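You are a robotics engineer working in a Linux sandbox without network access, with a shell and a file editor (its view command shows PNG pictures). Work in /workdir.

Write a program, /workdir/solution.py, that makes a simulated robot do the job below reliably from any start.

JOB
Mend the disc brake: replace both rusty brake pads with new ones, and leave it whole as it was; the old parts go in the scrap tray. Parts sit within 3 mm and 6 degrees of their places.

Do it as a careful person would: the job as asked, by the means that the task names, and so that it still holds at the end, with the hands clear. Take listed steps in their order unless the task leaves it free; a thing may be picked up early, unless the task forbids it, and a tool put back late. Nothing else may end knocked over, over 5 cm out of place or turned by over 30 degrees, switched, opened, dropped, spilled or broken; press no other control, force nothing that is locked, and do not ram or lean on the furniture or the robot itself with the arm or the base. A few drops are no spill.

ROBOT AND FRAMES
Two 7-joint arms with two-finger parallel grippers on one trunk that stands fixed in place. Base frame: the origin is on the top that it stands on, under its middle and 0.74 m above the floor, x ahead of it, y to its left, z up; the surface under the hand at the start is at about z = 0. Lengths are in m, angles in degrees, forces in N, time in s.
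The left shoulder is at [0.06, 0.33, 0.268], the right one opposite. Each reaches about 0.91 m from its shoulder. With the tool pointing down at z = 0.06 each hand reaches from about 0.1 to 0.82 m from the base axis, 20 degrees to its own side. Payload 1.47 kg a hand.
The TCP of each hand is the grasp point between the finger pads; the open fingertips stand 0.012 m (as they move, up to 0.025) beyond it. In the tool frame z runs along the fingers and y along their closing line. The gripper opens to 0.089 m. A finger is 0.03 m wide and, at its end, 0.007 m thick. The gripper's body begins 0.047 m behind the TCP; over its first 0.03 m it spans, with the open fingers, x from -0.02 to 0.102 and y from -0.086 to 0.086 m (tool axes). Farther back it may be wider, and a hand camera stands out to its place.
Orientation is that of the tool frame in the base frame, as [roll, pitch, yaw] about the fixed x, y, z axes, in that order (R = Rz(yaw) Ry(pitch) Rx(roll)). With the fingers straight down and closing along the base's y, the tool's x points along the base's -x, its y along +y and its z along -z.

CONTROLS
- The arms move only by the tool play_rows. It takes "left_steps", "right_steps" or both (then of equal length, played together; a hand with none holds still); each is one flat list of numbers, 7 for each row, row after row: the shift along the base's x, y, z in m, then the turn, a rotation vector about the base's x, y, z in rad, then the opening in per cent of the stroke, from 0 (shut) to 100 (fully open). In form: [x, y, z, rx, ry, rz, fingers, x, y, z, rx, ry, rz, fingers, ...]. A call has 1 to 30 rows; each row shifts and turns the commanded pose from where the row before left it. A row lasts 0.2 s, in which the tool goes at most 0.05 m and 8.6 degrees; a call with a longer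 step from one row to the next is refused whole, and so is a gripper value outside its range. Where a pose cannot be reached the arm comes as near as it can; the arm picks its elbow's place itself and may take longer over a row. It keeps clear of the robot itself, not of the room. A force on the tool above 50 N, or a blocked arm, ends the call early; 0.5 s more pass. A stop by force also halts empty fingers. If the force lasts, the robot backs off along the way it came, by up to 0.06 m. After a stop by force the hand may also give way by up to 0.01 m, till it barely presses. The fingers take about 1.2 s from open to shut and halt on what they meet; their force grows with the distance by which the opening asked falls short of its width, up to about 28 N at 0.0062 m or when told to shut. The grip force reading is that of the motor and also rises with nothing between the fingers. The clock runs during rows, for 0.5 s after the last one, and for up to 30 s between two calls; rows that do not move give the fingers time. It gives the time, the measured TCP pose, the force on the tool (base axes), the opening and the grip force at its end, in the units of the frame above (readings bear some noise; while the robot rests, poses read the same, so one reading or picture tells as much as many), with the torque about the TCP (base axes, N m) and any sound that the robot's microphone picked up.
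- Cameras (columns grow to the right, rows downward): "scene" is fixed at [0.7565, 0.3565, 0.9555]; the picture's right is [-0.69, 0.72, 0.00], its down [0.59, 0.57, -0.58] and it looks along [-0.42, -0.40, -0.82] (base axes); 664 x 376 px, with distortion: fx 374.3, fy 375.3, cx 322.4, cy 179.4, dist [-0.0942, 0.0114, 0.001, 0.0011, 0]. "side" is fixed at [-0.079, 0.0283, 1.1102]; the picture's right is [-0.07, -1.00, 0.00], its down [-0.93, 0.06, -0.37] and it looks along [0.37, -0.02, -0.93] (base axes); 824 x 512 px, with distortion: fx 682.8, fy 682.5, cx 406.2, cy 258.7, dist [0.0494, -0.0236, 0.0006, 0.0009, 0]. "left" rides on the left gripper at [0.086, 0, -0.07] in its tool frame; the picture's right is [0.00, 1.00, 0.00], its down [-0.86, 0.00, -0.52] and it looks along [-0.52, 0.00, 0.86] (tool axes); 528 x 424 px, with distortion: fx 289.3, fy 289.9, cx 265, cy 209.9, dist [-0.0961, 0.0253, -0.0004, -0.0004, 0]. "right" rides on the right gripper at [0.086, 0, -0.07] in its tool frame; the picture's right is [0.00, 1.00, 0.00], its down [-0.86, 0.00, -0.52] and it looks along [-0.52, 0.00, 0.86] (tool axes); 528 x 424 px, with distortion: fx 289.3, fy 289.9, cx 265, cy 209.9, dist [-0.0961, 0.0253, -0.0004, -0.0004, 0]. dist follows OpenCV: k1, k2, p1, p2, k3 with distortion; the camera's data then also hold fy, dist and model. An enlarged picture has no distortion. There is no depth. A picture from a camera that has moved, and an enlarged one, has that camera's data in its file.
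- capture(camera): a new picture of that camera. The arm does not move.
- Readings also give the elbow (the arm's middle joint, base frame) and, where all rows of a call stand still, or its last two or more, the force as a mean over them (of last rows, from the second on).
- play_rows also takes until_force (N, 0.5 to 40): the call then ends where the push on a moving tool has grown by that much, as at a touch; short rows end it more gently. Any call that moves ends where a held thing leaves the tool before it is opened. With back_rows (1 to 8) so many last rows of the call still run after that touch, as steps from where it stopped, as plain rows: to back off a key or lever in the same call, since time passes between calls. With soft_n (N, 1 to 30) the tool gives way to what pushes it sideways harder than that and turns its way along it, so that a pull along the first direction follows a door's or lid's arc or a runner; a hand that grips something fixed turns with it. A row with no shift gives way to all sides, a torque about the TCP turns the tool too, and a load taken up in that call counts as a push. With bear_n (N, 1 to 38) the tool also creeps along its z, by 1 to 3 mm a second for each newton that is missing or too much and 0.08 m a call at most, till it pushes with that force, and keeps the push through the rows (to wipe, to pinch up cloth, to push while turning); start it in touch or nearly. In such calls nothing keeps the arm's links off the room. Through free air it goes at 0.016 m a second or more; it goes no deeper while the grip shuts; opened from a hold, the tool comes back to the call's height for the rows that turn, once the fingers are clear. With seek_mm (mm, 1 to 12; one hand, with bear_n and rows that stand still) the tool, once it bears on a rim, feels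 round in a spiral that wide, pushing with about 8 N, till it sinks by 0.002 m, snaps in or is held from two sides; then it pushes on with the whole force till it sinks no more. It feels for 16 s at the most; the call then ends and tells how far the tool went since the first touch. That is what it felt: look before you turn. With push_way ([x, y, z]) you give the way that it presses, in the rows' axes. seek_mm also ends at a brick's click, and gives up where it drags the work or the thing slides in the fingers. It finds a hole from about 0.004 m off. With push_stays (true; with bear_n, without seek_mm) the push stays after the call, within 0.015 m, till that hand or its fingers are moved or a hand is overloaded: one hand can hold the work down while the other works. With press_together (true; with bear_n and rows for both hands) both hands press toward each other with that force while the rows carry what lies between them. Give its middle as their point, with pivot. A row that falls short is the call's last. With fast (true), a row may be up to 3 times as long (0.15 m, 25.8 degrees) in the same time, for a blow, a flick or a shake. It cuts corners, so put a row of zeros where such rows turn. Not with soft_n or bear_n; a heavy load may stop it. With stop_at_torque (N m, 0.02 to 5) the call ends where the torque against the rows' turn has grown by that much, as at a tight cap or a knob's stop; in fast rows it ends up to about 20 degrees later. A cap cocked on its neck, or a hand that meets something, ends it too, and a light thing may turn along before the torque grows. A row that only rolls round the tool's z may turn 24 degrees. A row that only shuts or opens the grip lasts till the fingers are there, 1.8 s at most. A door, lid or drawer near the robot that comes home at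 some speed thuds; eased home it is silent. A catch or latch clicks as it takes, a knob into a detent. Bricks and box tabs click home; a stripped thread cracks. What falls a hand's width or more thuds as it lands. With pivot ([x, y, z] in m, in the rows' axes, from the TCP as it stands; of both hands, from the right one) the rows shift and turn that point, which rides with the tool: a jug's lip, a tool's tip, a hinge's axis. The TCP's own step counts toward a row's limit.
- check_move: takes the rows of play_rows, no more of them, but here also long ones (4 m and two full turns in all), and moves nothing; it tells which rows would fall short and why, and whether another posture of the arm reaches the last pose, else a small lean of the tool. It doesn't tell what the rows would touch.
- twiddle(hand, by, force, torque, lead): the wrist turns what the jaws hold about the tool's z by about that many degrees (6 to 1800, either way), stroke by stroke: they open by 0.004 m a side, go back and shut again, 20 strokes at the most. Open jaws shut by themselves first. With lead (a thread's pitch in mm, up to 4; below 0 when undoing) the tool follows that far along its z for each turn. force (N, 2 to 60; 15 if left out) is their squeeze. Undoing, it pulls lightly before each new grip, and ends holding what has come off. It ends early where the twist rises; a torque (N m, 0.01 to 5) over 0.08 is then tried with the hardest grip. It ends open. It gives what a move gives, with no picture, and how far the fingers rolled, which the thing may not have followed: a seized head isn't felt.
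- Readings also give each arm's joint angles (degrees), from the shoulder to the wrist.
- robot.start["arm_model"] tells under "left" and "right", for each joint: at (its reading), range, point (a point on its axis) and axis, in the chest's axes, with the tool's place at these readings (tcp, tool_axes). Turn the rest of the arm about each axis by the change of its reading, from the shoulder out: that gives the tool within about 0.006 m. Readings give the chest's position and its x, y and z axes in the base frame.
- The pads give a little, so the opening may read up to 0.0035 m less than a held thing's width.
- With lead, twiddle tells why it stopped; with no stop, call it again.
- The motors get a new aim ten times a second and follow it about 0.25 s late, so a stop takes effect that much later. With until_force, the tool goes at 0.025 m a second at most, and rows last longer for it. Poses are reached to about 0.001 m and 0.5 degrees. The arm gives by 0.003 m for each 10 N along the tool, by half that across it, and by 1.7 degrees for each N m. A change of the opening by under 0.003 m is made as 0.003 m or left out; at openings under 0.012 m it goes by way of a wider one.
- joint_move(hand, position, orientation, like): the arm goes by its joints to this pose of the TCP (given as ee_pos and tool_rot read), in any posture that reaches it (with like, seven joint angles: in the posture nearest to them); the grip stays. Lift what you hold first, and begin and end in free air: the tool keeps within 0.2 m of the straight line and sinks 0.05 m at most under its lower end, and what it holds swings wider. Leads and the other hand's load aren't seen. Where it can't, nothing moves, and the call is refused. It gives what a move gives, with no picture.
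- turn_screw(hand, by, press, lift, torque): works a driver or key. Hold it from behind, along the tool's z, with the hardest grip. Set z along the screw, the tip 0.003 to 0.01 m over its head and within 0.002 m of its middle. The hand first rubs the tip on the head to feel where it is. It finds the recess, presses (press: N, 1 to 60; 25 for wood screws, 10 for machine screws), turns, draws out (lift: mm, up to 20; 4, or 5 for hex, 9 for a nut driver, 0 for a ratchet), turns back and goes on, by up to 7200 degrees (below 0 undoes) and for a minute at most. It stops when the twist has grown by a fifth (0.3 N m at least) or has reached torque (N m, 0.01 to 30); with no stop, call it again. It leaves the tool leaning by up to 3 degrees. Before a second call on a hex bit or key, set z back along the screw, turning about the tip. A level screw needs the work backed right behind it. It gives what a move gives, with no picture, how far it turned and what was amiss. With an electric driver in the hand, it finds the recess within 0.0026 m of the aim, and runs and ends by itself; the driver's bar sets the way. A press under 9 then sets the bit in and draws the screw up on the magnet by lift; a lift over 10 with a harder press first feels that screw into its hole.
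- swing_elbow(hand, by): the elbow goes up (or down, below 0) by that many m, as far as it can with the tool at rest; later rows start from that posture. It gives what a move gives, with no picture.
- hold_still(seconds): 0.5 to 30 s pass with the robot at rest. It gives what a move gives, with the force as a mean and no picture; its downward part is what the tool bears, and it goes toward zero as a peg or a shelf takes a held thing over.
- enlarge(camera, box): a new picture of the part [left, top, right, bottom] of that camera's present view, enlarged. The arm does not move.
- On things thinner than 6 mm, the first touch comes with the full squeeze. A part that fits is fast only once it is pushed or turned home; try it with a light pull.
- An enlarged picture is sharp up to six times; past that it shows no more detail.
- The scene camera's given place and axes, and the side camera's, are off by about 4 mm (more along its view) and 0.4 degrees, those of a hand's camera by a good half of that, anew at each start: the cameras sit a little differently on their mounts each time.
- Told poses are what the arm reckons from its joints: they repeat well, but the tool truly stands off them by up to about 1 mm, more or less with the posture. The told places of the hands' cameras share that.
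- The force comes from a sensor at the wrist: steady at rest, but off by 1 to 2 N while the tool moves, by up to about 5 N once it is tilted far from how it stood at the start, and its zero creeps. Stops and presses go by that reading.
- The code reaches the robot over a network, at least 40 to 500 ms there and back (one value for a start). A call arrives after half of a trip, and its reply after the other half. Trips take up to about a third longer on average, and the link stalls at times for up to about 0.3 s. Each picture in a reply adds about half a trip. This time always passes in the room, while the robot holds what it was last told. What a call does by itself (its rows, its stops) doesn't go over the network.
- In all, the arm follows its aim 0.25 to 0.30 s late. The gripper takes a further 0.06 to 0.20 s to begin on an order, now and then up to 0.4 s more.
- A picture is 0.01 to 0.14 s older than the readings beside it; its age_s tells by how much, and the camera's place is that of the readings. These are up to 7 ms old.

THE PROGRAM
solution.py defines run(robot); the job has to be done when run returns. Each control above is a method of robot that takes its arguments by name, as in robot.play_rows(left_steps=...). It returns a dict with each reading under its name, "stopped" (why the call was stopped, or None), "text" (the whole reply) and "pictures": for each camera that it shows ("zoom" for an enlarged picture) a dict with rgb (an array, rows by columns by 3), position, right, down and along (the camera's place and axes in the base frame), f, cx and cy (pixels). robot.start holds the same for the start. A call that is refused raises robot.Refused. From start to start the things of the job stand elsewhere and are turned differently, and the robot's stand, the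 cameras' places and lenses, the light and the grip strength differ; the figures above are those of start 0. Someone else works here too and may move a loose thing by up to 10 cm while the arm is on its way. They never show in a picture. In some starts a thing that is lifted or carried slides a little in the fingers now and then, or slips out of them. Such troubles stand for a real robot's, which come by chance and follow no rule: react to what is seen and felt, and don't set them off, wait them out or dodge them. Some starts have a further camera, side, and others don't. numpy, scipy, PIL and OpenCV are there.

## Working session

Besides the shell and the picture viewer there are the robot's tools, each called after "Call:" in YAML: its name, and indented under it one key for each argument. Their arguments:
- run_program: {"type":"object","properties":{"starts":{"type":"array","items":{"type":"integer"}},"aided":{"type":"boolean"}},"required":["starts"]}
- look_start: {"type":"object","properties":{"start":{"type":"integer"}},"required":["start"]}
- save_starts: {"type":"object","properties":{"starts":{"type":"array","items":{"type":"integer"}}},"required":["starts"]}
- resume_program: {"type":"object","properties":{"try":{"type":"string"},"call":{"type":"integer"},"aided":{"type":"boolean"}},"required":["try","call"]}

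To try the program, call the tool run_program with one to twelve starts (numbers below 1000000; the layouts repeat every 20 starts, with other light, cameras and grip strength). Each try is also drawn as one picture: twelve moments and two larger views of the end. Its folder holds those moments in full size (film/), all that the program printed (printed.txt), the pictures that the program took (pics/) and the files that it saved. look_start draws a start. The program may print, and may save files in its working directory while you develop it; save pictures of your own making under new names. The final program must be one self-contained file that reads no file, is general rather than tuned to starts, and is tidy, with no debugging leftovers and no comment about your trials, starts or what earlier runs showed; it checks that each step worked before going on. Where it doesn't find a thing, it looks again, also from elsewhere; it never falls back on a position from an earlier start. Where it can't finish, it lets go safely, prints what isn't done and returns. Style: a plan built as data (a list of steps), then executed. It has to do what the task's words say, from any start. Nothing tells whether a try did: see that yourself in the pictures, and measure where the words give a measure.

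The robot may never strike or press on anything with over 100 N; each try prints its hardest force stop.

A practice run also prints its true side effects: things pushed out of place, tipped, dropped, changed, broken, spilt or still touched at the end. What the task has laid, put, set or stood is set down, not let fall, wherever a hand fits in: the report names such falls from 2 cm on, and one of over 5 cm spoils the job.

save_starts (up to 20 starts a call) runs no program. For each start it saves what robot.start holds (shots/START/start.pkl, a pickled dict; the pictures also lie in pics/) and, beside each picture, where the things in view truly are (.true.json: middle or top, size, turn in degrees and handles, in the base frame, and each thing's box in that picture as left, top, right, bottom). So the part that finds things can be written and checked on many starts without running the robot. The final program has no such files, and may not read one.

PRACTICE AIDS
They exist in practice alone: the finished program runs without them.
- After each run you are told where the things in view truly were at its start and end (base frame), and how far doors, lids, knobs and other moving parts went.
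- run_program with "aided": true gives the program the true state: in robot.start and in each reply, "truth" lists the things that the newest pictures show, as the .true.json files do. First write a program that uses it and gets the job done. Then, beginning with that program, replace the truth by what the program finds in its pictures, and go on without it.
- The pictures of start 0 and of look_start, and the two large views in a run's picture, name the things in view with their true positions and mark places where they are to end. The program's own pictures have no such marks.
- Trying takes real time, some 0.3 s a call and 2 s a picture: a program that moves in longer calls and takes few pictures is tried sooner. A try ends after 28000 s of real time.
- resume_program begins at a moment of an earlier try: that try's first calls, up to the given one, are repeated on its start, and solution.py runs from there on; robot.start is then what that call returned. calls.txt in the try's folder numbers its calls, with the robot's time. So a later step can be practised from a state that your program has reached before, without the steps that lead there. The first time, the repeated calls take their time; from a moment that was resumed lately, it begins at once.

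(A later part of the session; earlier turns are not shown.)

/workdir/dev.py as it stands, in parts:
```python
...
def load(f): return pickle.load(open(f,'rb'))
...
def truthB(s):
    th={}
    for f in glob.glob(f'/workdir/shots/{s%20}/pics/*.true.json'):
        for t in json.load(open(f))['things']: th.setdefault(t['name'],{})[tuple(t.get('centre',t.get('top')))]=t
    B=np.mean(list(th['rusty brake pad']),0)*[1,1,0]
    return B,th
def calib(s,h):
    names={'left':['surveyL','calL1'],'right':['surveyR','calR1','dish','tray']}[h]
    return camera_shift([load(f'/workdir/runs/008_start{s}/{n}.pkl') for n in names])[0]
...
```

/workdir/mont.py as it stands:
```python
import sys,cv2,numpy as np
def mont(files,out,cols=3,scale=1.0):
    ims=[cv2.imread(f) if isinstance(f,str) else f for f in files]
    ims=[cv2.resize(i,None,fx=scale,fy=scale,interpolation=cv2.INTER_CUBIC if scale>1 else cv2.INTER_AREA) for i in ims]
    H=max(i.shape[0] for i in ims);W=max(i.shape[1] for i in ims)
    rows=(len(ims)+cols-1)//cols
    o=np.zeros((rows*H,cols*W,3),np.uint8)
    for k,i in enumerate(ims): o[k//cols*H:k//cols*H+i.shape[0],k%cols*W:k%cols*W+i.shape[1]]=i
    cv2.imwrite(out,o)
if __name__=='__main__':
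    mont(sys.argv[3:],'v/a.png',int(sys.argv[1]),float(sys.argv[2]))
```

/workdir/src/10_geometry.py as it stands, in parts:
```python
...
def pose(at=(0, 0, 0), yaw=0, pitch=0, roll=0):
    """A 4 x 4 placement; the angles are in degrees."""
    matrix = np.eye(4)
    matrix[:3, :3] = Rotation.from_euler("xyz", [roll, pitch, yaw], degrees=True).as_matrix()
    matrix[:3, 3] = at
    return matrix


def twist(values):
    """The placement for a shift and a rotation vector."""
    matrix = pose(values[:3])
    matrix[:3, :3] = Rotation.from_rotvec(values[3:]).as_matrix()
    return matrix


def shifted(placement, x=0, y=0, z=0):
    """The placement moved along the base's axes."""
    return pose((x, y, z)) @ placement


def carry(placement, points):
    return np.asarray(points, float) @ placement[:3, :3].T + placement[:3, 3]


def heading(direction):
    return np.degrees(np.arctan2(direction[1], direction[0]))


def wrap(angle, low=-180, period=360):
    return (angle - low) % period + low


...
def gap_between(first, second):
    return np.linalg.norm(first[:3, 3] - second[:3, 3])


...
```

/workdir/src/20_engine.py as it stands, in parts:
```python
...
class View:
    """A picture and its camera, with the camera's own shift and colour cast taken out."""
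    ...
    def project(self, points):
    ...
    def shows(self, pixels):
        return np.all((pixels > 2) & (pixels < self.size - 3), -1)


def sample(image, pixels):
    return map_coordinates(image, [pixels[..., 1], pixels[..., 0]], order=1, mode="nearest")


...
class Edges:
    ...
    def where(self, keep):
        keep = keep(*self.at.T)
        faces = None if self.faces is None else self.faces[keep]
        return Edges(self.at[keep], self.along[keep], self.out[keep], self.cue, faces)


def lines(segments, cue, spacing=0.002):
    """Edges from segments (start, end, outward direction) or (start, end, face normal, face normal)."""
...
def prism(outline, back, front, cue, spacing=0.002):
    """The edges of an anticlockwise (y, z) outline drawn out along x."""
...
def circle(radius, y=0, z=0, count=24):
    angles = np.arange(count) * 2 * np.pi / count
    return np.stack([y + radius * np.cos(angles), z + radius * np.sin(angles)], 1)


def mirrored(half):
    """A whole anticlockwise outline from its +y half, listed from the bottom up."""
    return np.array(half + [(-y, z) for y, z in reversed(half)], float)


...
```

View /workdir/v/a.png

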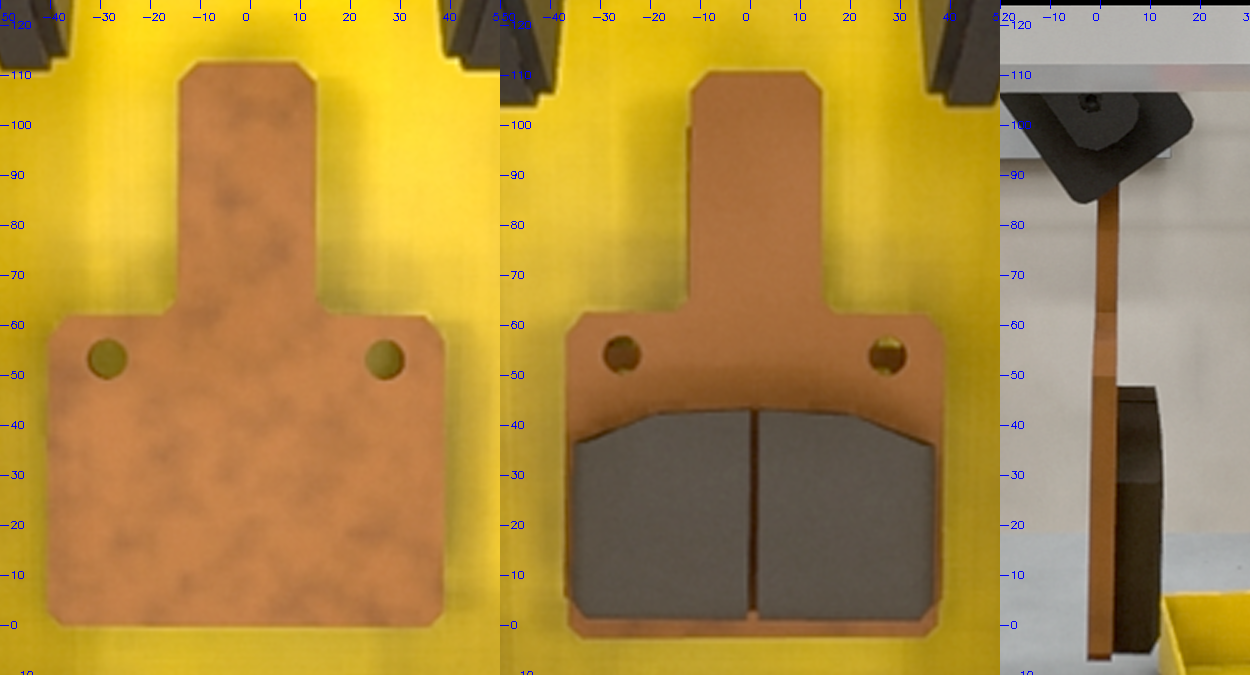

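```bash
cd /workdir; cat > src/25_search.py <<'E'
def ramp(values, low, high):
    return np.clip((values - low) / (high - low), 0, 1)


def hue_mask(view, hue, width, saturation):
    h, s, v = cv2.split(cv2.cvtColor(cv2.GaussianBlur(view.rgb, (0, 0), 0.7), cv2.COLOR_RGB2HSV))
    return (ramp(np.abs(wrap(h - hue)), width + 4, width - 4) * ramp(s, saturation - 0.1, saturation + 0.1)
            * ramp(v, 0.05, 0.1))


def red(view):
    return hue_mask(view, -3, 15, 0.3)


def green(view):
    return hue_mask(view, 140, 35, 0.35)


def rusty(view):
    return hue_mask(view, 24, 10, 0.45)


def yellow(view):
    return hue_mask(view, 50, 14, 0.45)


def tray_yellow(view):
    """Yellow, with what may hide the tray (dark fingers, a rusty pad) counted as half."""
    hidden = np.maximum(rusty(view), ramp(view.rgb.max(2), 0.3, 0.2))
    return np.maximum(yellow(view), 0.5 * hidden)


def brass(view):
    return hue_mask(view, 47, 15, 0.3)


def contrast(view):
    grey = cv2.GaussianBlur(view.rgb.mean(2), (0, 0), 0.7)
    window = np.ones((3, 3), np.uint8)
    high, low = cv2.dilate(grey, window), cv2.erode(grey, window)
    return ramp((high - low) / (high + 0.15), 0.05, 0.16)


@dataclass
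class Pattern:
    """How a thing looks. Each layer is (mask, weight, points); `anchor` is a point on the first layer's colour."""
    layers: list
    anchor: tuple
    step: float

    def masks(self, view, distance):
        blur = max(0.7, 0.4 * self.step * view.focal[0] / distance)
        return {mask: cv2.GaussianBlur(mask(view), (0, 0), blur) for mask in {layer[0] for layer in self.layers}}

    def scores(self, view, masks, placement, shifts=np.zeros((1, 3))):
        """How well the picture agrees with the placement at each of the shifts: 1 at best, 0 for nothing."""
        total = 0
        for mask, weight, points in self.layers:
            pixels = view.project(carry(placement, points) + shifts[:, None])
            values = np.where(view.shows(pixels), sample(masks[mask], pixels), 0.3)
            total = total + weight * values.mean(1)
        return total

    def polish(self, view, masks, placement, moves):
        """Climbs the score by ever smaller steps of the given moves (6-vectors about the anchor, base axes)."""
        score = self.scores(view, masks, placement)[0]
        for size in (1, 1, 0.5, 0.5, 0.25, 0.25, 0.125):
            for move in np.concatenate([moves, -moves]) * size:
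                middle = pose(carry(placement, self.anchor))
                trial = middle @ twist(move) @ np.linalg.inv(middle) @ placement
                trial_score = self.scores(view, masks, trial)[0]
                if trial_score > score:
                    placement, score = trial, trial_score
        return placement, score

    def search(self, view, stance, yaws, near, radius, count=1):
        """The best places, as (placement, score), for the thing in `stance` turned by any of the yaws."""
        height = carry(stance, self.anchor)[2]
        span = np.arange(-radius, radius, self.step)
        spots = np.stack(np.meshgrid(span + near[0], span + near[1], [height]), -1).reshape(-1, 3)
        masks = self.masks(view, np.linalg.norm(view.origin - [near[0], near[1], height]))
        pixels = view.project(spots)
        first_mask = masks[self.layers[0][0]]
        spots = spots[view.shows(pixels) & (sample(first_mask, pixels) > 0.3)]
        if not len(spots):
            return []
        turned = [pose(yaw=yaw) @ shifted(stance, *-carry(stance, self.anchor)) for yaw in yaws]
        table = np.array([self.scores(view, masks, placement, spots) for placement in turned])
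        moves = np.eye(6)[[0, 1, 5]] * [self.step, self.step, 0, 0, 0, np.radians(3)]
        found = []
        for _ in range(count):
            yaw, spot = np.unravel_index(table.argmax(), table.shape)
            if table[yaw, spot] > 0:
                found.append(self.polish(view, masks, shifted(turned[yaw], *spots[spot]), moves))
            table[:, np.linalg.norm(spots - spots[spot], axis=1) < 0.013] = 0
        return sorted(found, key=lambda entry: -entry[1])


def grid(xs, ys, zs):
    return np.stack(np.meshgrid(xs, ys, zs), -1).reshape(-1, 3).astype(float)


def frame(half_x, half_y, z, spacing=0.015):
    """Points round a level rectangle."""
    xs, ys = (np.linspace(-half, half, round(2 * half / spacing) + 1) for half in (half_x, half_y))
    return np.concatenate([grid(xs, [-half_y, half_y], [z]), grid([-half_x, half_x], ys[1:-1], [z])])


E
cat > src/35_things.py <<'E'
# The brake: origin on the bench under the caliper, x along the pins away from their heads.
CALIPER_TOP = 0.162
CALIPER_OUTLINE = mirrored([(0.040, 0.083), (0.0657, 0.0734), (0.0779, 0.1029), (0.0779, 0.1374),
                            (0.0587, 0.1572), (0.040, CALIPER_TOP)])
CALIPER_EDGES = [
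    prism(CALIPER_OUTLINE, -0.0399, 0.0399, (1, -1, 0), 0.003).where(
        lambda x, y, z: np.where(z > 0.1565, abs(y) > 0.02, (abs(y) > 0.042) & (x < 0.02))),
    lines([((end * 0.026, side * 0.019, CALIPER_TOP), (end * 0.026, side * 0.038, CALIPER_TOP), (-end, 0, 0))
           for end in (-1, 1) for side in (-1, 1)]
          + [((-0.018, side * 0.0403, CALIPER_TOP), (0.018, side * 0.0403, CALIPER_TOP), (0, -side, 0))
             for side in (-1, 1)], (0.6, 0.2, 0.2))]
CALIPER = Pattern([
    (red, 1, np.concatenate([grid([-0.033, -0.011, 0.011, 0.033], [-0.048, 0.048], [0.159]),
                             grid([-0.033, -0.011, 0.011, 0.033], [-0.072, 0.072], [0.142]),
                             grid([-0.033, 0.033], [-0.03, 0.03], [CALIPER_TOP])])),
    (red, -0.5, grid([-0.015, 0, 0.015], [-0.03, -0.01, 0.01, 0.03], [CALIPER_TOP])),
    (red, -0.5, np.concatenate([grid([0.048], np.linspace(-0.06, 0.06, 7), [CALIPER_TOP]),
                                grid([-0.03, 0, 0.03], [-0.088, 0.088], [0.14])]))],
    (-0.033, 0.048, 0.159), 0.005)

# A pad: origin in the middle of its plate's foot, x toward its lining, z toward its tab.
PAD_OUTLINE = mirrored([(0.0368, 0), (0.0398, 0.003), (0.0398, 0.0585), (0.0358, 0.0625), (0.017, 0.0625),
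                        (0.0138, 0.0655), (0.0138, 0.1095), (0.0098, 0.1135)])
LINING_OUTLINE = mirrored([(0.0335, 0.002), (0.036, 0.0045), (0.036, 0.037), (0.020, 0.0425), (0.001, 0.0435)])
PAD_FACE = np.concatenate([grid([0], [-0.036, -0.02, -0.007, 0.007, 0.02, 0.036], [0.058]),
                           grid([0], [-0.01, 0.01], np.linspace(0.068, 0.108, 5))])
PAD_SURROUND = np.concatenate([grid([0], [-0.036, -0.028, 0.028, 0.036], [0.072]),
                               grid([0], [-0.02, 0.02], np.linspace(0.075, 0.11, 4)),
                               grid([0], [-0.046, 0.046], [0.035, 0.047, 0.058]), grid([0], [-0.008, 0.008], [0.122])])
PAD_BACK = grid([-0.0025], [-0.025, -0.012, 0.012, 0.025], [0.026, 0.034])


def pad_edges(cue, lining_shows, lowest, held):
    """A pad's outline above `lowest`, less what its lining or the fingers on its tab hide."""
    plate = prism(PAD_OUTLINE, -0.0025, 0.0025, cue).where(
        lambda x, y, z: (z >= max(lowest, 0.03 * lining_shows)) & ~(held & (z > 0.078) & (z < 0.113)))
    lining = prism(LINING_OUTLINE, 0.0025, 0.0125, DARK).where(lambda x, y, z: (z < 0.025) & (z >= lowest))
    return [plate, lining] if lining_shows and len(lining.at) else [plate]


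def pad_pattern(colour):
    return Pattern([(colour, 1, PAD_FACE), (colour, -1, PAD_SURROUND)], (0, 0, 0.09), 0.004)


# A pin: origin in the middle of its head's end, x toward its tip.
PIN_LENGTH, HEAD_LENGTH = 0.105, 0.024
PIN = Pattern([
    (brass, 0.6, grid(np.linspace(0.003, 0.021, 4), [-0.004, 0, 0.004], [0])),
    (brass, -0.8, np.concatenate([grid(np.linspace(0.002, 0.022, 4), [-0.0105, 0.0105], [0]),
                                  grid([-0.007, 0.031], [-0.005, 0.005], [0])])),
    (contrast, 0.4, grid(np.linspace(0.03, 0.1, 12), [-0.0015, 0.0015], [0])),
    (contrast, -0.2, grid(np.linspace(0.035, 0.1, 8), [-0.007, 0.007], [0]))],
    (0.012, 0, 0), 0.002)


def head_edges(cue):
    return [prism(circle(0.0068), 0.0006, HEAD_LENGTH, cue, 0.0012)]


# The tray and the dish: origin on the bench under their middle, x along them.
TRAY = Pattern([(tray_yellow, 1, np.concatenate([frame(0.103, 0.06, 0.04), frame(0.06, 0.03, 0.004, 0.03)])),
                (tray_yellow, -1, frame(0.118, 0.076, 0.035))], (0, 0, 0.004), 0.008)
DISH = Pattern([(contrast, 1, frame(0.074, 0.044, 0.01, 0.01)),
                (contrast, -0.5, frame(0.086, 0.056, 0.005)), (contrast, -0.3, frame(0.062, 0.032, 0.005))],
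               (0.074, 0, 0.01), 0.004)


E
cat >> dev.py <<'E'
def gain_of(p):
    m=np.median(p['rgb'][:250].reshape(-1,3),0); return m.mean()/m
_c={}
def V(s,n,run='008',h=None):
    h=h or ('left' if n in('surveyL','calL','calL1','rack') else 'right')
    if (s,h) not in _c: _c[s,h]=(calib(s,h),gain_of(load(f'/workdir/runs/008_start{s}/survey{h[0].upper()}.pkl')))
    return View(load(f'/workdir/runs/{run}_start{s}/{n}.pkl'),*_c[s,h])
E
cat > t_s.py <<'E'
from dev import *
import time
def err(P,c,yaw,per=360): return ' %5.1f %5.1f %5.1f'%((P[0,3]-c[0])*1e3,(P[1,3]-c[1])*1e3,wrap(heading(P[:3,0])-yaw,-per/2,per))
for s in range(10):
    B,th=truthB(s); out=f'{s}'
    t0=time.time()
    for n in('surveyR','surveyL','calR'):
        r=CALIPER.search(V(s,n),pose(),range(-30,31,6),(0.35,0),0.4,2)
        out+=' |C'+(err(r[0][0],B,0)+' %.2f'%r[0][1] if r else '')
    tr=list(th['scrap tray inside'].values())[0]
    for n in('surveyR','tray'):
        r=TRAY.search(V(s,n),pose(),range(0,180,6),(0.4,-0.25),0.35)
        out+=' |T'+err(r[0][0],tr['top'],tr['yaw'],180)+' %.2f'%r[0][1]
    print(out); out=' '
    for n in('surveyR','dish'):
        r=DISH.search(V(s,n),pose(),range(0,360,5),(0.3,-0.25),0.3,6)
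        D=B+[-.12,-.265,0]
        out+=' |D'+err(r[0][0],D,90,180)+' %.2f'%r[0][1]+' (%.2f)'%max([x[1] for x in r if np.linalg.norm(x[0][:2,3]-D[:2])>0.03]+[0])
    pads=[pose((c[0],c[1],0.01),t['yaw']+90)@pose((-0.005,0,0)) for c,t in th['new brake pad'].items()]
    for n in('surveyL','rack'):
        r=pad_pattern(green).search(V(s,n),pose((0,0,.01)),range(0,180,5),(0.3,0.25),0.3,3)
        for P,sc in r:
            Q=min(pads,key=lambda Q:gap_between(P,Q)); out+=' |P'+err(P,Q[:3,3],heading(Q[:3,0]),180)+' %.2f'%sc
    print(out,'%.1fs'%(time.time()-t0))
E
python3 t_s.py
```

```text
0 |C  -1.8  -3.9   5.6 0.77 |C -25.9  18.7 -25.5 0.32 |C  -1.4  -1.8   3.0 0.77 |T  -3.0  -1.0  -0.6 0.73 |T  -1.0   0.0   0.5 0.97
  |D  -0.5   0.5  -0.8 0.73 (0.52) |D  -0.5  -1.5   0.4 0.73 (0.46) |P  -0.8  -1.0  -1.6 0.86 |P  -7.8 -10.5 -62.1 0.63 |P  -4.2  -7.5 -20.5 0.56 |P   0.2   0.5  -0.1 0.98 |P   1.8  -0.0  -0.5 0.97 |P   1.2   0.5 -11.1 0.86 6.8s
1 |C  -4.0  -4.6   4.5 0.67 |C  -3.9   3.4  -0.8 0.73 |C  -2.7  -2.9  -4.5 0.76 |T   1.0  -3.0  -0.2 0.74 |T  -2.0  -1.0  -0.2 0.95
  |D   0.5  -3.5  -0.8 0.69 (0.51) |D  -1.0  -2.0  -0.0 0.71 (0.44) |P   0.0  -0.1  -0.6 0.90 |P  -2.0  -1.4   0.1 0.64 |P -12.0  19.1 -21.8 0.56 |P  -1.0  -1.4  -0.2 0.96 |P   0.5  -1.1  -0.6 0.96 |P  -6.5  -5.6  19.1 0.77 7.0s
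2 |C  -5.1  -4.2   0.0 0.68 |C  -3.2  14.5   0.0 0.65 |C  -1.5  -2.9  -4.5 0.74 |T   2.0  -2.0   0.6 0.68 |T  -1.0  -1.0   0.2 0.96
  |D   2.0  -3.0  -0.0 0.66 (0.51) |D  -0.5  -1.5  -0.0 0.72 (0.44) |P   2.6   0.9   0.1 0.90 |P   2.1 -17.1 -52.2 0.60 |P   4.4  -1.4  -1.1 0.55 |P   0.9   0.1   0.5 0.96 |P  -0.4   0.4   0.5 0.96 |P   9.1   2.4 -25.1 0.74 6.9s
3 |C  -6.8  -5.8   5.6 0.72 |C   2.8  25.1   6.0 0.58 |C  -5.2  -2.9  -4.5 0.73 |T  -5.0  -1.0   0.5 0.84 |T  -2.0   3.0  -0.2 0.90
  |D  -2.5  -4.5  -0.8 0.55 (0.53) |D  -2.0   0.5  -0.0 0.72 (0.38) |P   2.0   0.1  -0.7 0.75 |P  -2.0 -12.9 -26.5 0.63 |P  -0.0 -12.6  15.5 0.61 |P   1.0  -0.1   0.5 0.97 |P  -1.0   0.1   0.1 0.97 |P  -7.0   0.4 -18.1 0.77 7.4s
4 |C  -4.8  -6.4   2.6 0.68 |C  -3.2   5.1   0.0 0.74 |C  -2.7   0.1  -2.2 0.78 |T  -2.0  -4.0   0.2 0.81 |T  -2.0  -1.0  -0.1 0.97
  |D  -1.4  -4.0  -1.9 0.62 (0.52) |D  -2.0  -4.0  -0.0 0.73 (0.45) |P   3.5   1.0  -0.5 0.94 |P   5.0   2.0  -1.2 0.62 |P  -7.0  10.0  44.1 0.52 |P   1.0   2.5  -0.1 0.96 |P   0.0   1.5  -0.1 0.96 |P   6.5   6.5 -19.1 0.76 7.0s
5 |C  -4.5  -8.2   0.8 0.73 |C   2.4   1.2  -1.5 0.62 |C   0.5  -2.5   3.0 0.75 |T   0.0  -4.0   0.4 0.78 |T  -2.0  -1.0   0.0 0.91
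  |D   1.5  -6.5  -0.4 0.65 (0.49) |D  -1.5  -3.5   0.0 0.73 (0.42) |P  -2.1  -2.1   0.8 0.84 |P   2.9 -12.6  37.6 0.67 |P  -0.1   6.4 -41.9 0.57 |P  -0.9  -1.4   0.0 0.96 |P   0.9  -1.1   1.1 0.95 |P  -7.6  -3.1 -19.1 0.76 7.0s
6 |C  -2.6  -8.4  -0.8 0.74 |C  -7.8   5.0 -15.4 0.40 |C  -2.4  -3.8  -4.9 0.76 |T  -4.0  -1.0   0.5 0.74 |T  -3.0   0.0  -0.2 0.94
  |D  -3.0  -5.5   0.8 0.60 (0.56) |D  -2.5  -1.0  -0.0 0.76 (0.47) |P  -1.7  -1.2   0.4 0.90 |P   6.3 -15.7  54.6 0.63 |P   1.7 -13.3  20.4 0.62 |P  -0.8  -0.8   0.0 0.96 |P   1.3  -0.7   0.8 0.95 |P  -5.7  -2.7 -17.1 0.77 6.7s
7 |C  -2.0  -3.2   0.8 0.83 |C -27.8  23.5 -27.4 0.32 |C  -2.1  -0.3  -3.0 0.79 |T   0.0  -2.0  -1.0 0.63 |T   0.0   0.0  -1.0 0.87
  |D   0.6   0.0  -1.5 0.69 (0.49) |D   0.0  -3.0  -0.0 0.62 (0.35) |P  -2.4   0.9  -0.4 0.91 |P  -3.1  -1.4   1.9 0.62 |P   8.6  -9.6  57.2 0.60 |P   0.1  -0.1  -1.1 0.96 |P  -1.1  -1.9  -0.4 0.96 |P  -4.9  -4.1 -17.1 0.78 7.2s
8 |C  -5.1  -5.9   1.5 0.72 |C  -2.6  12.6   0.0 0.60 |C  -2.1   0.3  -3.0 0.81 |T  -2.0  -3.0   0.5 0.87 |T  -1.0   1.0   0.1 0.93
  |D  -1.0  -4.0  -0.0 0.60 (0.50) |D  -1.0  -0.5   0.0 0.76 (0.53) |P   1.4  -3.5   0.3 0.77 |P  -5.6 -13.5 -27.4 0.63 |P   4.4  12.5  33.0 0.58 |P  -1.1   0.5   0.3 0.97 |P   0.1  -1.0   0.2 0.97 |P  -3.9   0.5 -14.1 0.81 6.9s
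9 |C  -2.0  -5.7  -1.5 0.76 |C   3.0   7.0   0.0 0.38 |C  -3.7  -1.3  -4.9 0.77 |T  -6.0  -1.0  -0.1 0.84 |T  -2.0   1.0  -0.1 0.91
  |D  -5.0  -0.5  -0.4 0.68 (0.57) |D  -1.0   1.0   0.0 0.79 (0.47) |P   0.5   0.1  -1.1 0.87 |P   9.5  19.4  17.4 0.63 |P  -6.5 -15.1 -18.1 0.58 |P  -0.0   1.1  -0.4 0.98 |P   1.5   0.4  -0.4 0.97 |P   8.0  -2.4 -19.1 0.78 7.6s
```

```bash
cd /workdir && ls && wc -l src/*.py && cat src/00_head.py src/10_geometry.py src/20_engine.py
```

```text
dev.py
geo.py
lib0.py
lst.py
mont.py
pics
runs
shots
solution.py
src
start0
t_c.py
t_f.py
t_g.py
t_p.py
t_s.py
v
   10 src/00_head.py
   46 src/10_geometry.py
  159 src/20_engine.py
  108 src/25_search.py
   24 src/30_models.py
   67 src/35_things.py
  414 total
"""Replaces both pads of the disc brake."""

from dataclasses import dataclass, field

import cv2
import numpy as np
from scipy.ndimage import map_coordinates
from scipy.spatial.transform import Rotation


# ---------------------------------------------------------------- geometry

def pose(at=(0, 0, 0), yaw=0, pitch=0, roll=0):
    """A 4 x 4 placement; the angles are in degrees."""
    matrix = np.eye(4)
    matrix[:3, :3] = Rotation.from_euler("xyz", [roll, pitch, yaw], degrees=True).as_matrix()
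    matrix[:3, 3] = at
    return matrix


def twist(values):
    """The placement for a shift and a rotation vector."""
    matrix = pose(values[:3])
    matrix[:3, :3] = Rotation.from_rotvec(values[3:]).as_matrix()
    return matrix


def shifted(placement, x=0, y=0, z=0):
    """The placement moved along the base's axes."""
    return pose((x, y, z)) @ placement


def carry(placement, points):
    return np.asarray(points, float) @ placement[:3, :3].T + placement[:3, 3]


def heading(direction):
    return np.degrees(np.arctan2(direction[1], direction[0]))


def wrap(angle, low=-180, period=360):
    return (angle - low) % period + low


def angle_between(first, second):
    return np.degrees(Rotation.from_matrix(first[:3, :3].T @ second[:3, :3]).magnitude())


def gap_between(first, second):
    return np.linalg.norm(first[:3, 3] - second[:3, 3])


def unit(vectors):
    return vectors / np.linalg.norm(vectors, axis=-1, keepdims=True)


# ---------------------------------------------------------------- pictures and model fitting

class View:
    """A picture and its camera, with the camera's own shift and colour cast taken out."""

    def __init__(self, picture, shift=(0, 0, 0), gain=(1, 1, 1)):
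        self.axes = np.array([picture[name] for name in ("right", "down", "along")], float)
        self.origin = np.asarray(picture["position"], float) + np.asarray(shift) @ self.axes
        self.focal = np.array([picture["f"], picture.get("fy", picture["f"])], float)
        self.centre = np.array([picture["cx"], picture["cy"]], float)
        self.dist = np.asarray(picture.get("dist", np.zeros(5)), float)
        self.rgb = np.asarray(picture["rgb"], np.float32) * np.float32(gain) / 255
        self.size = np.array(self.rgb.shape[1::-1])

    def project(self, points):
        local = (points - self.origin) @ self.axes.T
        depth = np.maximum(local[..., 2], 1e-3)
        x, y = (np.clip(local[..., i] / depth, -1.5, 1.5) for i in (0, 1))
        k1, k2, p1, p2, k3 = self.dist
        r2 = x * x + y * y
        radial = 1 + r2 * (k1 + r2 * (k2 + r2 * k3))
        bent = np.stack([x * radial + 2 * p1 * x * y + p2 * (r2 + 2 * x * x),
                         y * radial + 2 * p2 * x * y + p1 * (r2 + 2 * y * y)], -1)
        return bent * self.focal + self.centre

    def on_level(self, pixel, height):
        """Where the ray through a pixel meets a level plane; None if it does not go down."""
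        flat = (np.asarray(pixel, float) - self.centre) / self.focal
        x, y = cv2.undistortPoints(flat.reshape(1, 1, 2), np.eye(3), self.dist)[0, 0]
        ray = np.array([x, y, 1]) @ self.axes
        return self.origin + ray * (height - self.origin[2]) / ray[2] if ray[2] < -0.05 else None

    def shows(self, pixels):
        return np.all((pixels > 2) & (pixels < self.size - 3), -1)


def sample(image, pixels):
    return map_coordinates(image, [pixels[..., 1], pixels[..., 0]], order=1, mode="nearest")


@dataclass
class Edges:
    """Points along a model's edges. `cue` weighs red, green and blue so that the body is the higher side."""
    at: np.ndarray
    along: np.ndarray
    out: np.ndarray
    cue: tuple
    faces: np.ndarray = None

    def seen_from(self, eye):
        """Which points count from this eye: the outline if their two faces are known, else all."""
        if self.faces is None:
            return np.ones(len(self.at), bool)
        facing = np.einsum("nkj,nj->nk", self.faces, unit(eye - self.at)) > 0
        return facing[:, 0] != facing[:, 1]

    def placed(self, placement):
        turn = placement[:3, :3].T
        faces = None if self.faces is None else self.faces @ turn
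        return Edges(carry(placement, self.at), self.along @ turn, self.out @ turn, self.cue, faces)

    def where(self, keep):
        keep = keep(*self.at.T)
        faces = None if self.faces is None else self.faces[keep]
        return Edges(self.at[keep], self.along[keep], self.out[keep], self.cue, faces)


def lines(segments, cue, spacing=0.002):
    """Edges from segments (start, end, outward direction) or (start, end, face normal, face normal)."""
    rows = []
    for start, end, *normals in segments:
        start, end = np.array(start, float), np.array(end, float)
        count = max(1, round(np.linalg.norm(end - start) / spacing))
        rows += [(start + (end - start) * (i + 0.5) / count, unit(end - start), np.sum(normals, 0), normals)
                 for i in range(count)]
    at, along, out, faces = (np.array(column, float) for column in zip(*rows))
    return Edges(at, along, unit(out), cue, faces if faces.shape[1] == 2 else None)


def prism(outline, back, front, cue, spacing=0.002):
    """The edges of an anticlockwise (y, z) outline drawn out along x."""
    sides = [unit(np.array([0, b[1] - a[1], a[0] - b[0]])) for a, b in zip(outline, np.roll(outline, -1, 0))]
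    segments = []
    for i, (a, b) in enumerate(zip(outline, np.roll(outline, -1, 0))):
        segments += [((back, *a), (back, *b), sides[i], (-1, 0, 0)),
                     ((front, *a), (front, *b), sides[i], (1, 0, 0))]
        if np.cross(sides[i - 1], sides[i])[0] > 0:
            segments.append(((back, *a), (front, *a), sides[i - 1], sides[i]))
    return lines(segments, cue, spacing)


def circle(radius, y=0, z=0, count=24):
    angles = np.arange(count) * 2 * np.pi / count
    return np.stack([y + radius * np.cos(angles), z + radius * np.sin(angles)], 1)


def mirrored(half):
    """A whole anticlockwise outline from its +y half, listed from the bottom up."""
    return np.array(half + [(-y, z) for y, z in reversed(half)], float)


def find_edges(view, edges, placement, reach):
    """Looks across each visible edge point, within `reach` m, for the step that its cue describes.

    Returns the points, their normals in the picture, the pixels found and the number of points tried.
    """
    world = edges.placed(placement)
    pixels = view.project(world.at)
    keep = world.seen_from(view.origin) & view.shows(pixels)
    at, pixels = world.at[keep], pixels[keep]
    tangent = unit(view.project(at + 1e-4 * world.along[keep]) - pixels + 1e-9)
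    normal = tangent[:, ::-1] * [1, -1]
    normal *= np.where(np.sum((view.project(at + 1e-4 * world.out[keep]) - pixels) * normal, 1) < 0, -1, 1)[:, None]
    span = max(2.5, reach * view.focal[0] / np.linalg.norm(world.at.mean(0) - view.origin))
    offsets = np.arange(-np.ceil(span) - 2, np.ceil(span) + 2.1, 0.5)
    image = cv2.GaussianBlur(view.rgb @ np.float32(edges.cue), (0, 0), 0.7)
    across = pixels[:, None] + offsets[None, :, None] * normal[:, None]
    profile = sum(sample(image, across + slide * tangent[:, None]) for slide in (-1, 0, 1)) / 3
    drop, offsets = profile[:, :-4] - profile[:, 4:], offsets[2:-2]
    peak = (drop[:, 1:-1] >= drop[:, :-2]) & (drop[:, 1:-1] > drop[:, 2:])
    merit = np.where(peak, drop[:, 1:-1], 0) * np.exp(-0.5 * (offsets[1:-1] / span) ** 2)
    rows, best = np.arange(len(at)), merit.argmax(1) + 1
    low, top, high = (drop[rows, best + i] for i in (-1, 0, 1))
    offset = offsets[best] + 0.25 * (high - low) / np.maximum(2 * top - low - high, 1e-6)
    good = (merit[rows, best - 1] > 0) & (top > 0.035)
    return edges.at[keep][good], normal[good], (pixels + offset[:, None] * normal)[good], len(at)


def fit(model, views, guess, freedom, reaches=(0.006, 0.004, 0.002, 0.001, 0.001)):
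    """Moves a model until its edges lie on the pictures' edges.

    `freedom` is how far it may be expected to move from the guess, along (m) and about (degrees) its own
    axes. Returns the placement and the share of the edge points that the pictures bear out.
    """
    scale = np.concatenate([freedom[:3], np.radians(freedom[3:])])
    values, support = np.zeros(6), 0.0
    for reach in reaches:
        found = [(view, *find_edges(view, edges, guess @ twist(values * scale), reach))
                 for view in views for edges in model]
        tried = sum(entry[4] for entry in found)

        def misses(trial):
            placement = guess @ twist(trial * scale)
            return np.concatenate([np.sum((view.project(carry(placement, at)) - pixels) * normal, 1)
                                   for view, at, normal, pixels, _ in found])

        for _ in range(4):
            miss = misses(values)
            if len(miss) < 12:
                return guess, 0.0
            slope = np.stack([(misses(values + 0.01 * step) - miss) / 0.01 for step in np.eye(6)], 1)
            spread = max(0.6, 1.5 * np.median(np.abs(miss)))
            weight = min(1, 200 / len(miss)) / spread ** 2 / (1 + (miss / spread) ** 2 / 2) ** 2
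            values = values - np.linalg.solve(slope.T @ (slope * weight[:, None]) + np.eye(6),
                                              slope.T @ (weight * miss) + values)
        support = np.sum(np.abs(misses(values)) < 1.5) / tried
    return guess @ twist(values * scale), support
```

```bash
cd /workdir && cat src/25_search.py src/30_models.py src/35_things.py
```

```text
def ramp(values, low, high):
    return np.clip((values - low) / (high - low), 0, 1)


def hue_mask(view, hue, width, saturation):
    h, s, v = cv2.split(cv2.cvtColor(cv2.GaussianBlur(view.rgb, (0, 0), 0.7), cv2.COLOR_RGB2HSV))
    return (ramp(np.abs(wrap(h - hue)), width + 4, width - 4) * ramp(s, saturation - 0.1, saturation + 0.1)
            * ramp(v, 0.05, 0.1))


def red(view):
    return hue_mask(view, -3, 15, 0.3)


def green(view):
    return hue_mask(view, 140, 35, 0.35)


def rusty(view):
    return hue_mask(view, 24, 10, 0.45)


def yellow(view):
    return hue_mask(view, 50, 14, 0.45)


def tray_yellow(view):
    """Yellow, with what may hide the tray (dark fingers, a rusty pad) counted as half."""
    hidden = np.maximum(rusty(view), ramp(view.rgb.max(2), 0.3, 0.2))
    return np.maximum(yellow(view), 0.5 * hidden)


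def brass(view):
    return hue_mask(view, 47, 15, 0.3)


def contrast(view):
    grey = cv2.GaussianBlur(view.rgb.mean(2), (0, 0), 0.7)
    window = np.ones((3, 3), np.uint8)
    high, low = cv2.dilate(grey, window), cv2.erode(grey, window)
    return ramp((high - low) / (high + 0.15), 0.05, 0.16)


@dataclass
class Pattern:
    """How a thing looks. Each layer is (mask, weight, points); `anchor` is a point on the first layer's colour."""
    layers: list
    anchor: tuple
    step: float

    def masks(self, view, distance):
        blur = max(0.7, 0.4 * self.step * view.focal[0] / distance)
        return {mask: cv2.GaussianBlur(mask(view), (0, 0), blur) for mask in {layer[0] for layer in self.layers}}

    def scores(self, view, masks, placement, shifts=np.zeros((1, 3))):
        """How well the picture agrees with the placement at each of the shifts: 1 at best, 0 for nothing."""
        total = 0
        for mask, weight, points in self.layers:
            pixels = view.project(carry(placement, points) + shifts[:, None])
            values = np.where(view.shows(pixels), sample(masks[mask], pixels), 0.3)
            total = total + weight * values.mean(1)
        return total

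    def polish(self, view, masks, placement, moves):
        """Climbs the score by ever smaller steps of the given moves (6-vectors about the anchor, base axes)."""
        score = self.scores(view, masks, placement)[0]
        for size in (1, 1, 0.5, 0.5, 0.25, 0.25, 0.125):
            for move in np.concatenate([moves, -moves]) * size:
                middle = pose(carry(placement, self.anchor))
                trial = middle @ twist(move) @ np.linalg.inv(middle) @ placement
                trial_score = self.scores(view, masks, trial)[0]
                if trial_score > score:
                    placement, score = trial, trial_score
        return placement, score

    def search(self, view, stance, yaws, near, radius, count=1):
        """The best places, as (placement, score), for the thing in `stance` turned by any of the yaws."""
        height = carry(stance, self.anchor)[2]
        span = np.arange(-radius, radius, self.step)
        spots = np.stack(np.meshgrid(span + near[0], span + near[1], [height]), -1).reshape(-1, 3)
        masks = self.masks(view, np.linalg.norm(view.origin - [near[0], near[1], height]))
        pixels = view.project(spots)
        first_mask = masks[self.layers[0][0]]
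        spots = spots[view.shows(pixels) & (sample(first_mask, pixels) > 0.3)]
        if not len(spots):
            return []
        turned = [pose(yaw=yaw) @ shifted(stance, *-carry(stance, self.anchor)) for yaw in yaws]
        table = np.array([self.scores(view, masks, placement, spots) for placement in turned])
        moves = np.eye(6)[[0, 1, 5]] * [self.step, self.step, 0, 0, 0, np.radians(3)]
        found = []
        for _ in range(count):
            yaw, spot = np.unravel_index(table.argmax(), table.shape)
            if table[yaw, spot] > 0:
                found.append(self.polish(view, masks, shifted(turned[yaw], *spots[spot]), moves))
            table[:, np.linalg.norm(spots - spots[spot], axis=1) < 0.013] = 0
        return sorted(found, key=lambda entry: -entry[1])


def grid(xs, ys, zs):
    return np.stack(np.meshgrid(xs, ys, zs), -1).reshape(-1, 3).astype(float)


def frame(half_x, half_y, z, spacing=0.015):
    """Points round a level rectangle."""
    xs, ys = (np.linspace(-half, half, round(2 * half / spacing) + 1) for half in (half_x, half_y))
    return np.concatenate([grid(xs, [-half_y, half_y], [z]), grid([-half_x, half_x], ys[1:-1], [z])])


# ---------------------------------------------------------------- the things, in their own frames

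DARK = (-0.33, -0.33, -0.33)

TOOL_DOWN = pose(roll=180, yaw=180)
CAMERA_ON_TOOL = pose((0.086, 0, -0.07), yaw=90, roll=-31.15)
OPEN_FINGERS = [lines([segment for side in (-1, 1) for segment in (
    ((0.0115, side * 0.04435, 0.0115), (-0.0105, side * 0.04435, 0.0115), (0, -side, 1)),
    ((-0.0142, side * 0.04435, 0.0076), (-0.0142, side * 0.04435, -0.0194), (-1, -side, 0)),
    ((0.0135, side * 0.047, 0.0134), (0.0135, side * 0.051, 0.0134), (0, 0, 1)),
    ((0.0155, side * 0.0517, 0.0106), (0.0155, side * 0.0517, -0.0014), (0, side, 0)),
    ((0.0155, side * 0.0526, -0.0054), (0.0155, side * 0.0526, -0.0214), (0, side, 0)))], DARK, 0.001)]


def camera_shift(pictures):
    """How far a hand's camera sits from its told place, in its own axes, judged by the open fingers."""
    right, down, along = CAMERA_ON_TOOL[:3, :3].T
    views = [View(dict(picture, position=CAMERA_ON_TOOL[:3, 3], right=right, down=down, along=along))
             for picture in pictures]
    fingers, support = fit(OPEN_FINGERS, views, pose(), (0.003, 0.003, 0.003, 0, 0, 0),
                           (0.006, 0.005, 0.003, 0.001, 0.001))
    return -fingers[:3, 3] @ CAMERA_ON_TOOL[:3, :3], support


# The brake: origin on the bench under the caliper, x along the pins away from their heads.
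CALIPER_TOP = 0.162
CALIPER_OUTLINE = mirrored([(0.040, 0.083), (0.0657, 0.0734), (0.0779, 0.1029), (0.0779, 0.1374),
                            (0.0587, 0.1572), (0.040, CALIPER_TOP)])
CALIPER_EDGES = [
    prism(CALIPER_OUTLINE, -0.0399, 0.0399, (1, -1, 0), 0.003).where(
        lambda x, y, z: np.where(z > 0.1565, abs(y) > 0.02, (abs(y) > 0.042) & (x < 0.02))),
    lines([((end * 0.026, side * 0.019, CALIPER_TOP), (end * 0.026, side * 0.038, CALIPER_TOP), (-end, 0, 0))
           for end in (-1, 1) for side in (-1, 1)]
          + [((-0.018, side * 0.0403, CALIPER_TOP), (0.018, side * 0.0403, CALIPER_TOP), (0, -side, 0))
             for side in (-1, 1)], (0.6, 0.2, 0.2))]
CALIPER = Pattern([
    (red, 1, np.concatenate([grid([-0.033, -0.011, 0.011, 0.033], [-0.048, 0.048], [0.159]),
                             grid([-0.033, -0.011, 0.011, 0.033], [-0.072, 0.072], [0.142]),
                             grid([-0.033, 0.033], [-0.03, 0.03], [CALIPER_TOP])])),
    (red, -0.5, grid([-0.015, 0, 0.015], [-0.03, -0.01, 0.01, 0.03], [CALIPER_TOP])),
    (red, -0.5, np.concatenate([grid([0.048], np.linspace(-0.06, 0.06, 7), [CALIPER_TOP]),
                                grid([-0.03, 0, 0.03], [-0.088, 0.088], [0.14])]))],
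    (-0.033, 0.048, 0.159), 0.005)

# A pad: origin in the middle of its plate's foot, x toward its lining, z toward its tab.
PAD_OUTLINE = mirrored([(0.0368, 0), (0.0398, 0.003), (0.0398, 0.0585), (0.0358, 0.0625), (0.017, 0.0625),
                        (0.0138, 0.0655), (0.0138, 0.1095), (0.0098, 0.1135)])
LINING_OUTLINE = mirrored([(0.0335, 0.002), (0.036, 0.0045), (0.036, 0.037), (0.020, 0.0425), (0.001, 0.0435)])
PAD_FACE = np.concatenate([grid([0], [-0.036, -0.02, -0.007, 0.007, 0.02, 0.036], [0.058]),
                           grid([0], [-0.01, 0.01], np.linspace(0.068, 0.108, 5))])
PAD_SURROUND = np.concatenate([grid([0], [-0.036, -0.028, 0.028, 0.036], [0.072]),
                               grid([0], [-0.02, 0.02], np.linspace(0.075, 0.11, 4)),
                               grid([0], [-0.046, 0.046], [0.035, 0.047, 0.058]), grid([0], [-0.008, 0.008], [0.122])])
PAD_BACK = grid([-0.0025], [-0.025, -0.012, 0.012, 0.025], [0.026, 0.034])


def pad_edges(cue, lining_shows, lowest, held):
    """A pad's outline above `lowest`, less what its lining or the fingers on its tab hide."""
    plate = prism(PAD_OUTLINE, -0.0025, 0.0025, cue).where(
        lambda x, y, z: (z >= max(lowest, 0.03 * lining_shows)) & ~(held & (z > 0.078) & (z < 0.113)))
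    lining = prism(LINING_OUTLINE, 0.0025, 0.0125, DARK).where(lambda x, y, z: (z < 0.025) & (z >= lowest))
    return [plate, lining] if lining_shows and len(lining.at) else [plate]


def pad_pattern(colour):
    return Pattern([(colour, 1, PAD_FACE), (colour, -1, PAD_SURROUND)], (0, 0, 0.09), 0.004)


# A pin: origin in the middle of its head's end, x toward its tip.
PIN_LENGTH, HEAD_LENGTH = 0.105, 0.024
PIN = Pattern([
    (brass, 0.6, grid(np.linspace(0.003, 0.021, 4), [-0.004, 0, 0.004], [0])),
    (brass, -0.8, np.concatenate([grid(np.linspace(0.002, 0.022, 4), [-0.0105, 0.0105], [0]),
                                  grid([-0.007, 0.031], [-0.005, 0.005], [0])])),
    (contrast, 0.4, grid(np.linspace(0.03, 0.1, 12), [-0.0015, 0.0015], [0])),
    (contrast, -0.2, grid(np.linspace(0.035, 0.1, 8), [-0.007, 0.007], [0]))],
    (0.012, 0, 0), 0.002)


def head_edges(cue):
    return [prism(circle(0.0068), 0.0006, HEAD_LENGTH, cue, 0.0012)]


# The tray and the dish: origin on the bench under their middle, x along them.
TRAY = Pattern([(tray_yellow, 1, np.concatenate([frame(0.103, 0.06, 0.04), frame(0.06, 0.03, 0.004, 0.03)])),
                (tray_yellow, -1, frame(0.118, 0.076, 0.035))], (0, 0, 0.004), 0.008)
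DISH = Pattern([(contrast, 1, frame(0.074, 0.044, 0.01, 0.01)),
                (contrast, -0.5, frame(0.086, 0.056, 0.005)), (contrast, -0.3, frame(0.062, 0.032, 0.005))],
               (0.074, 0, 0.01), 0.004)
```

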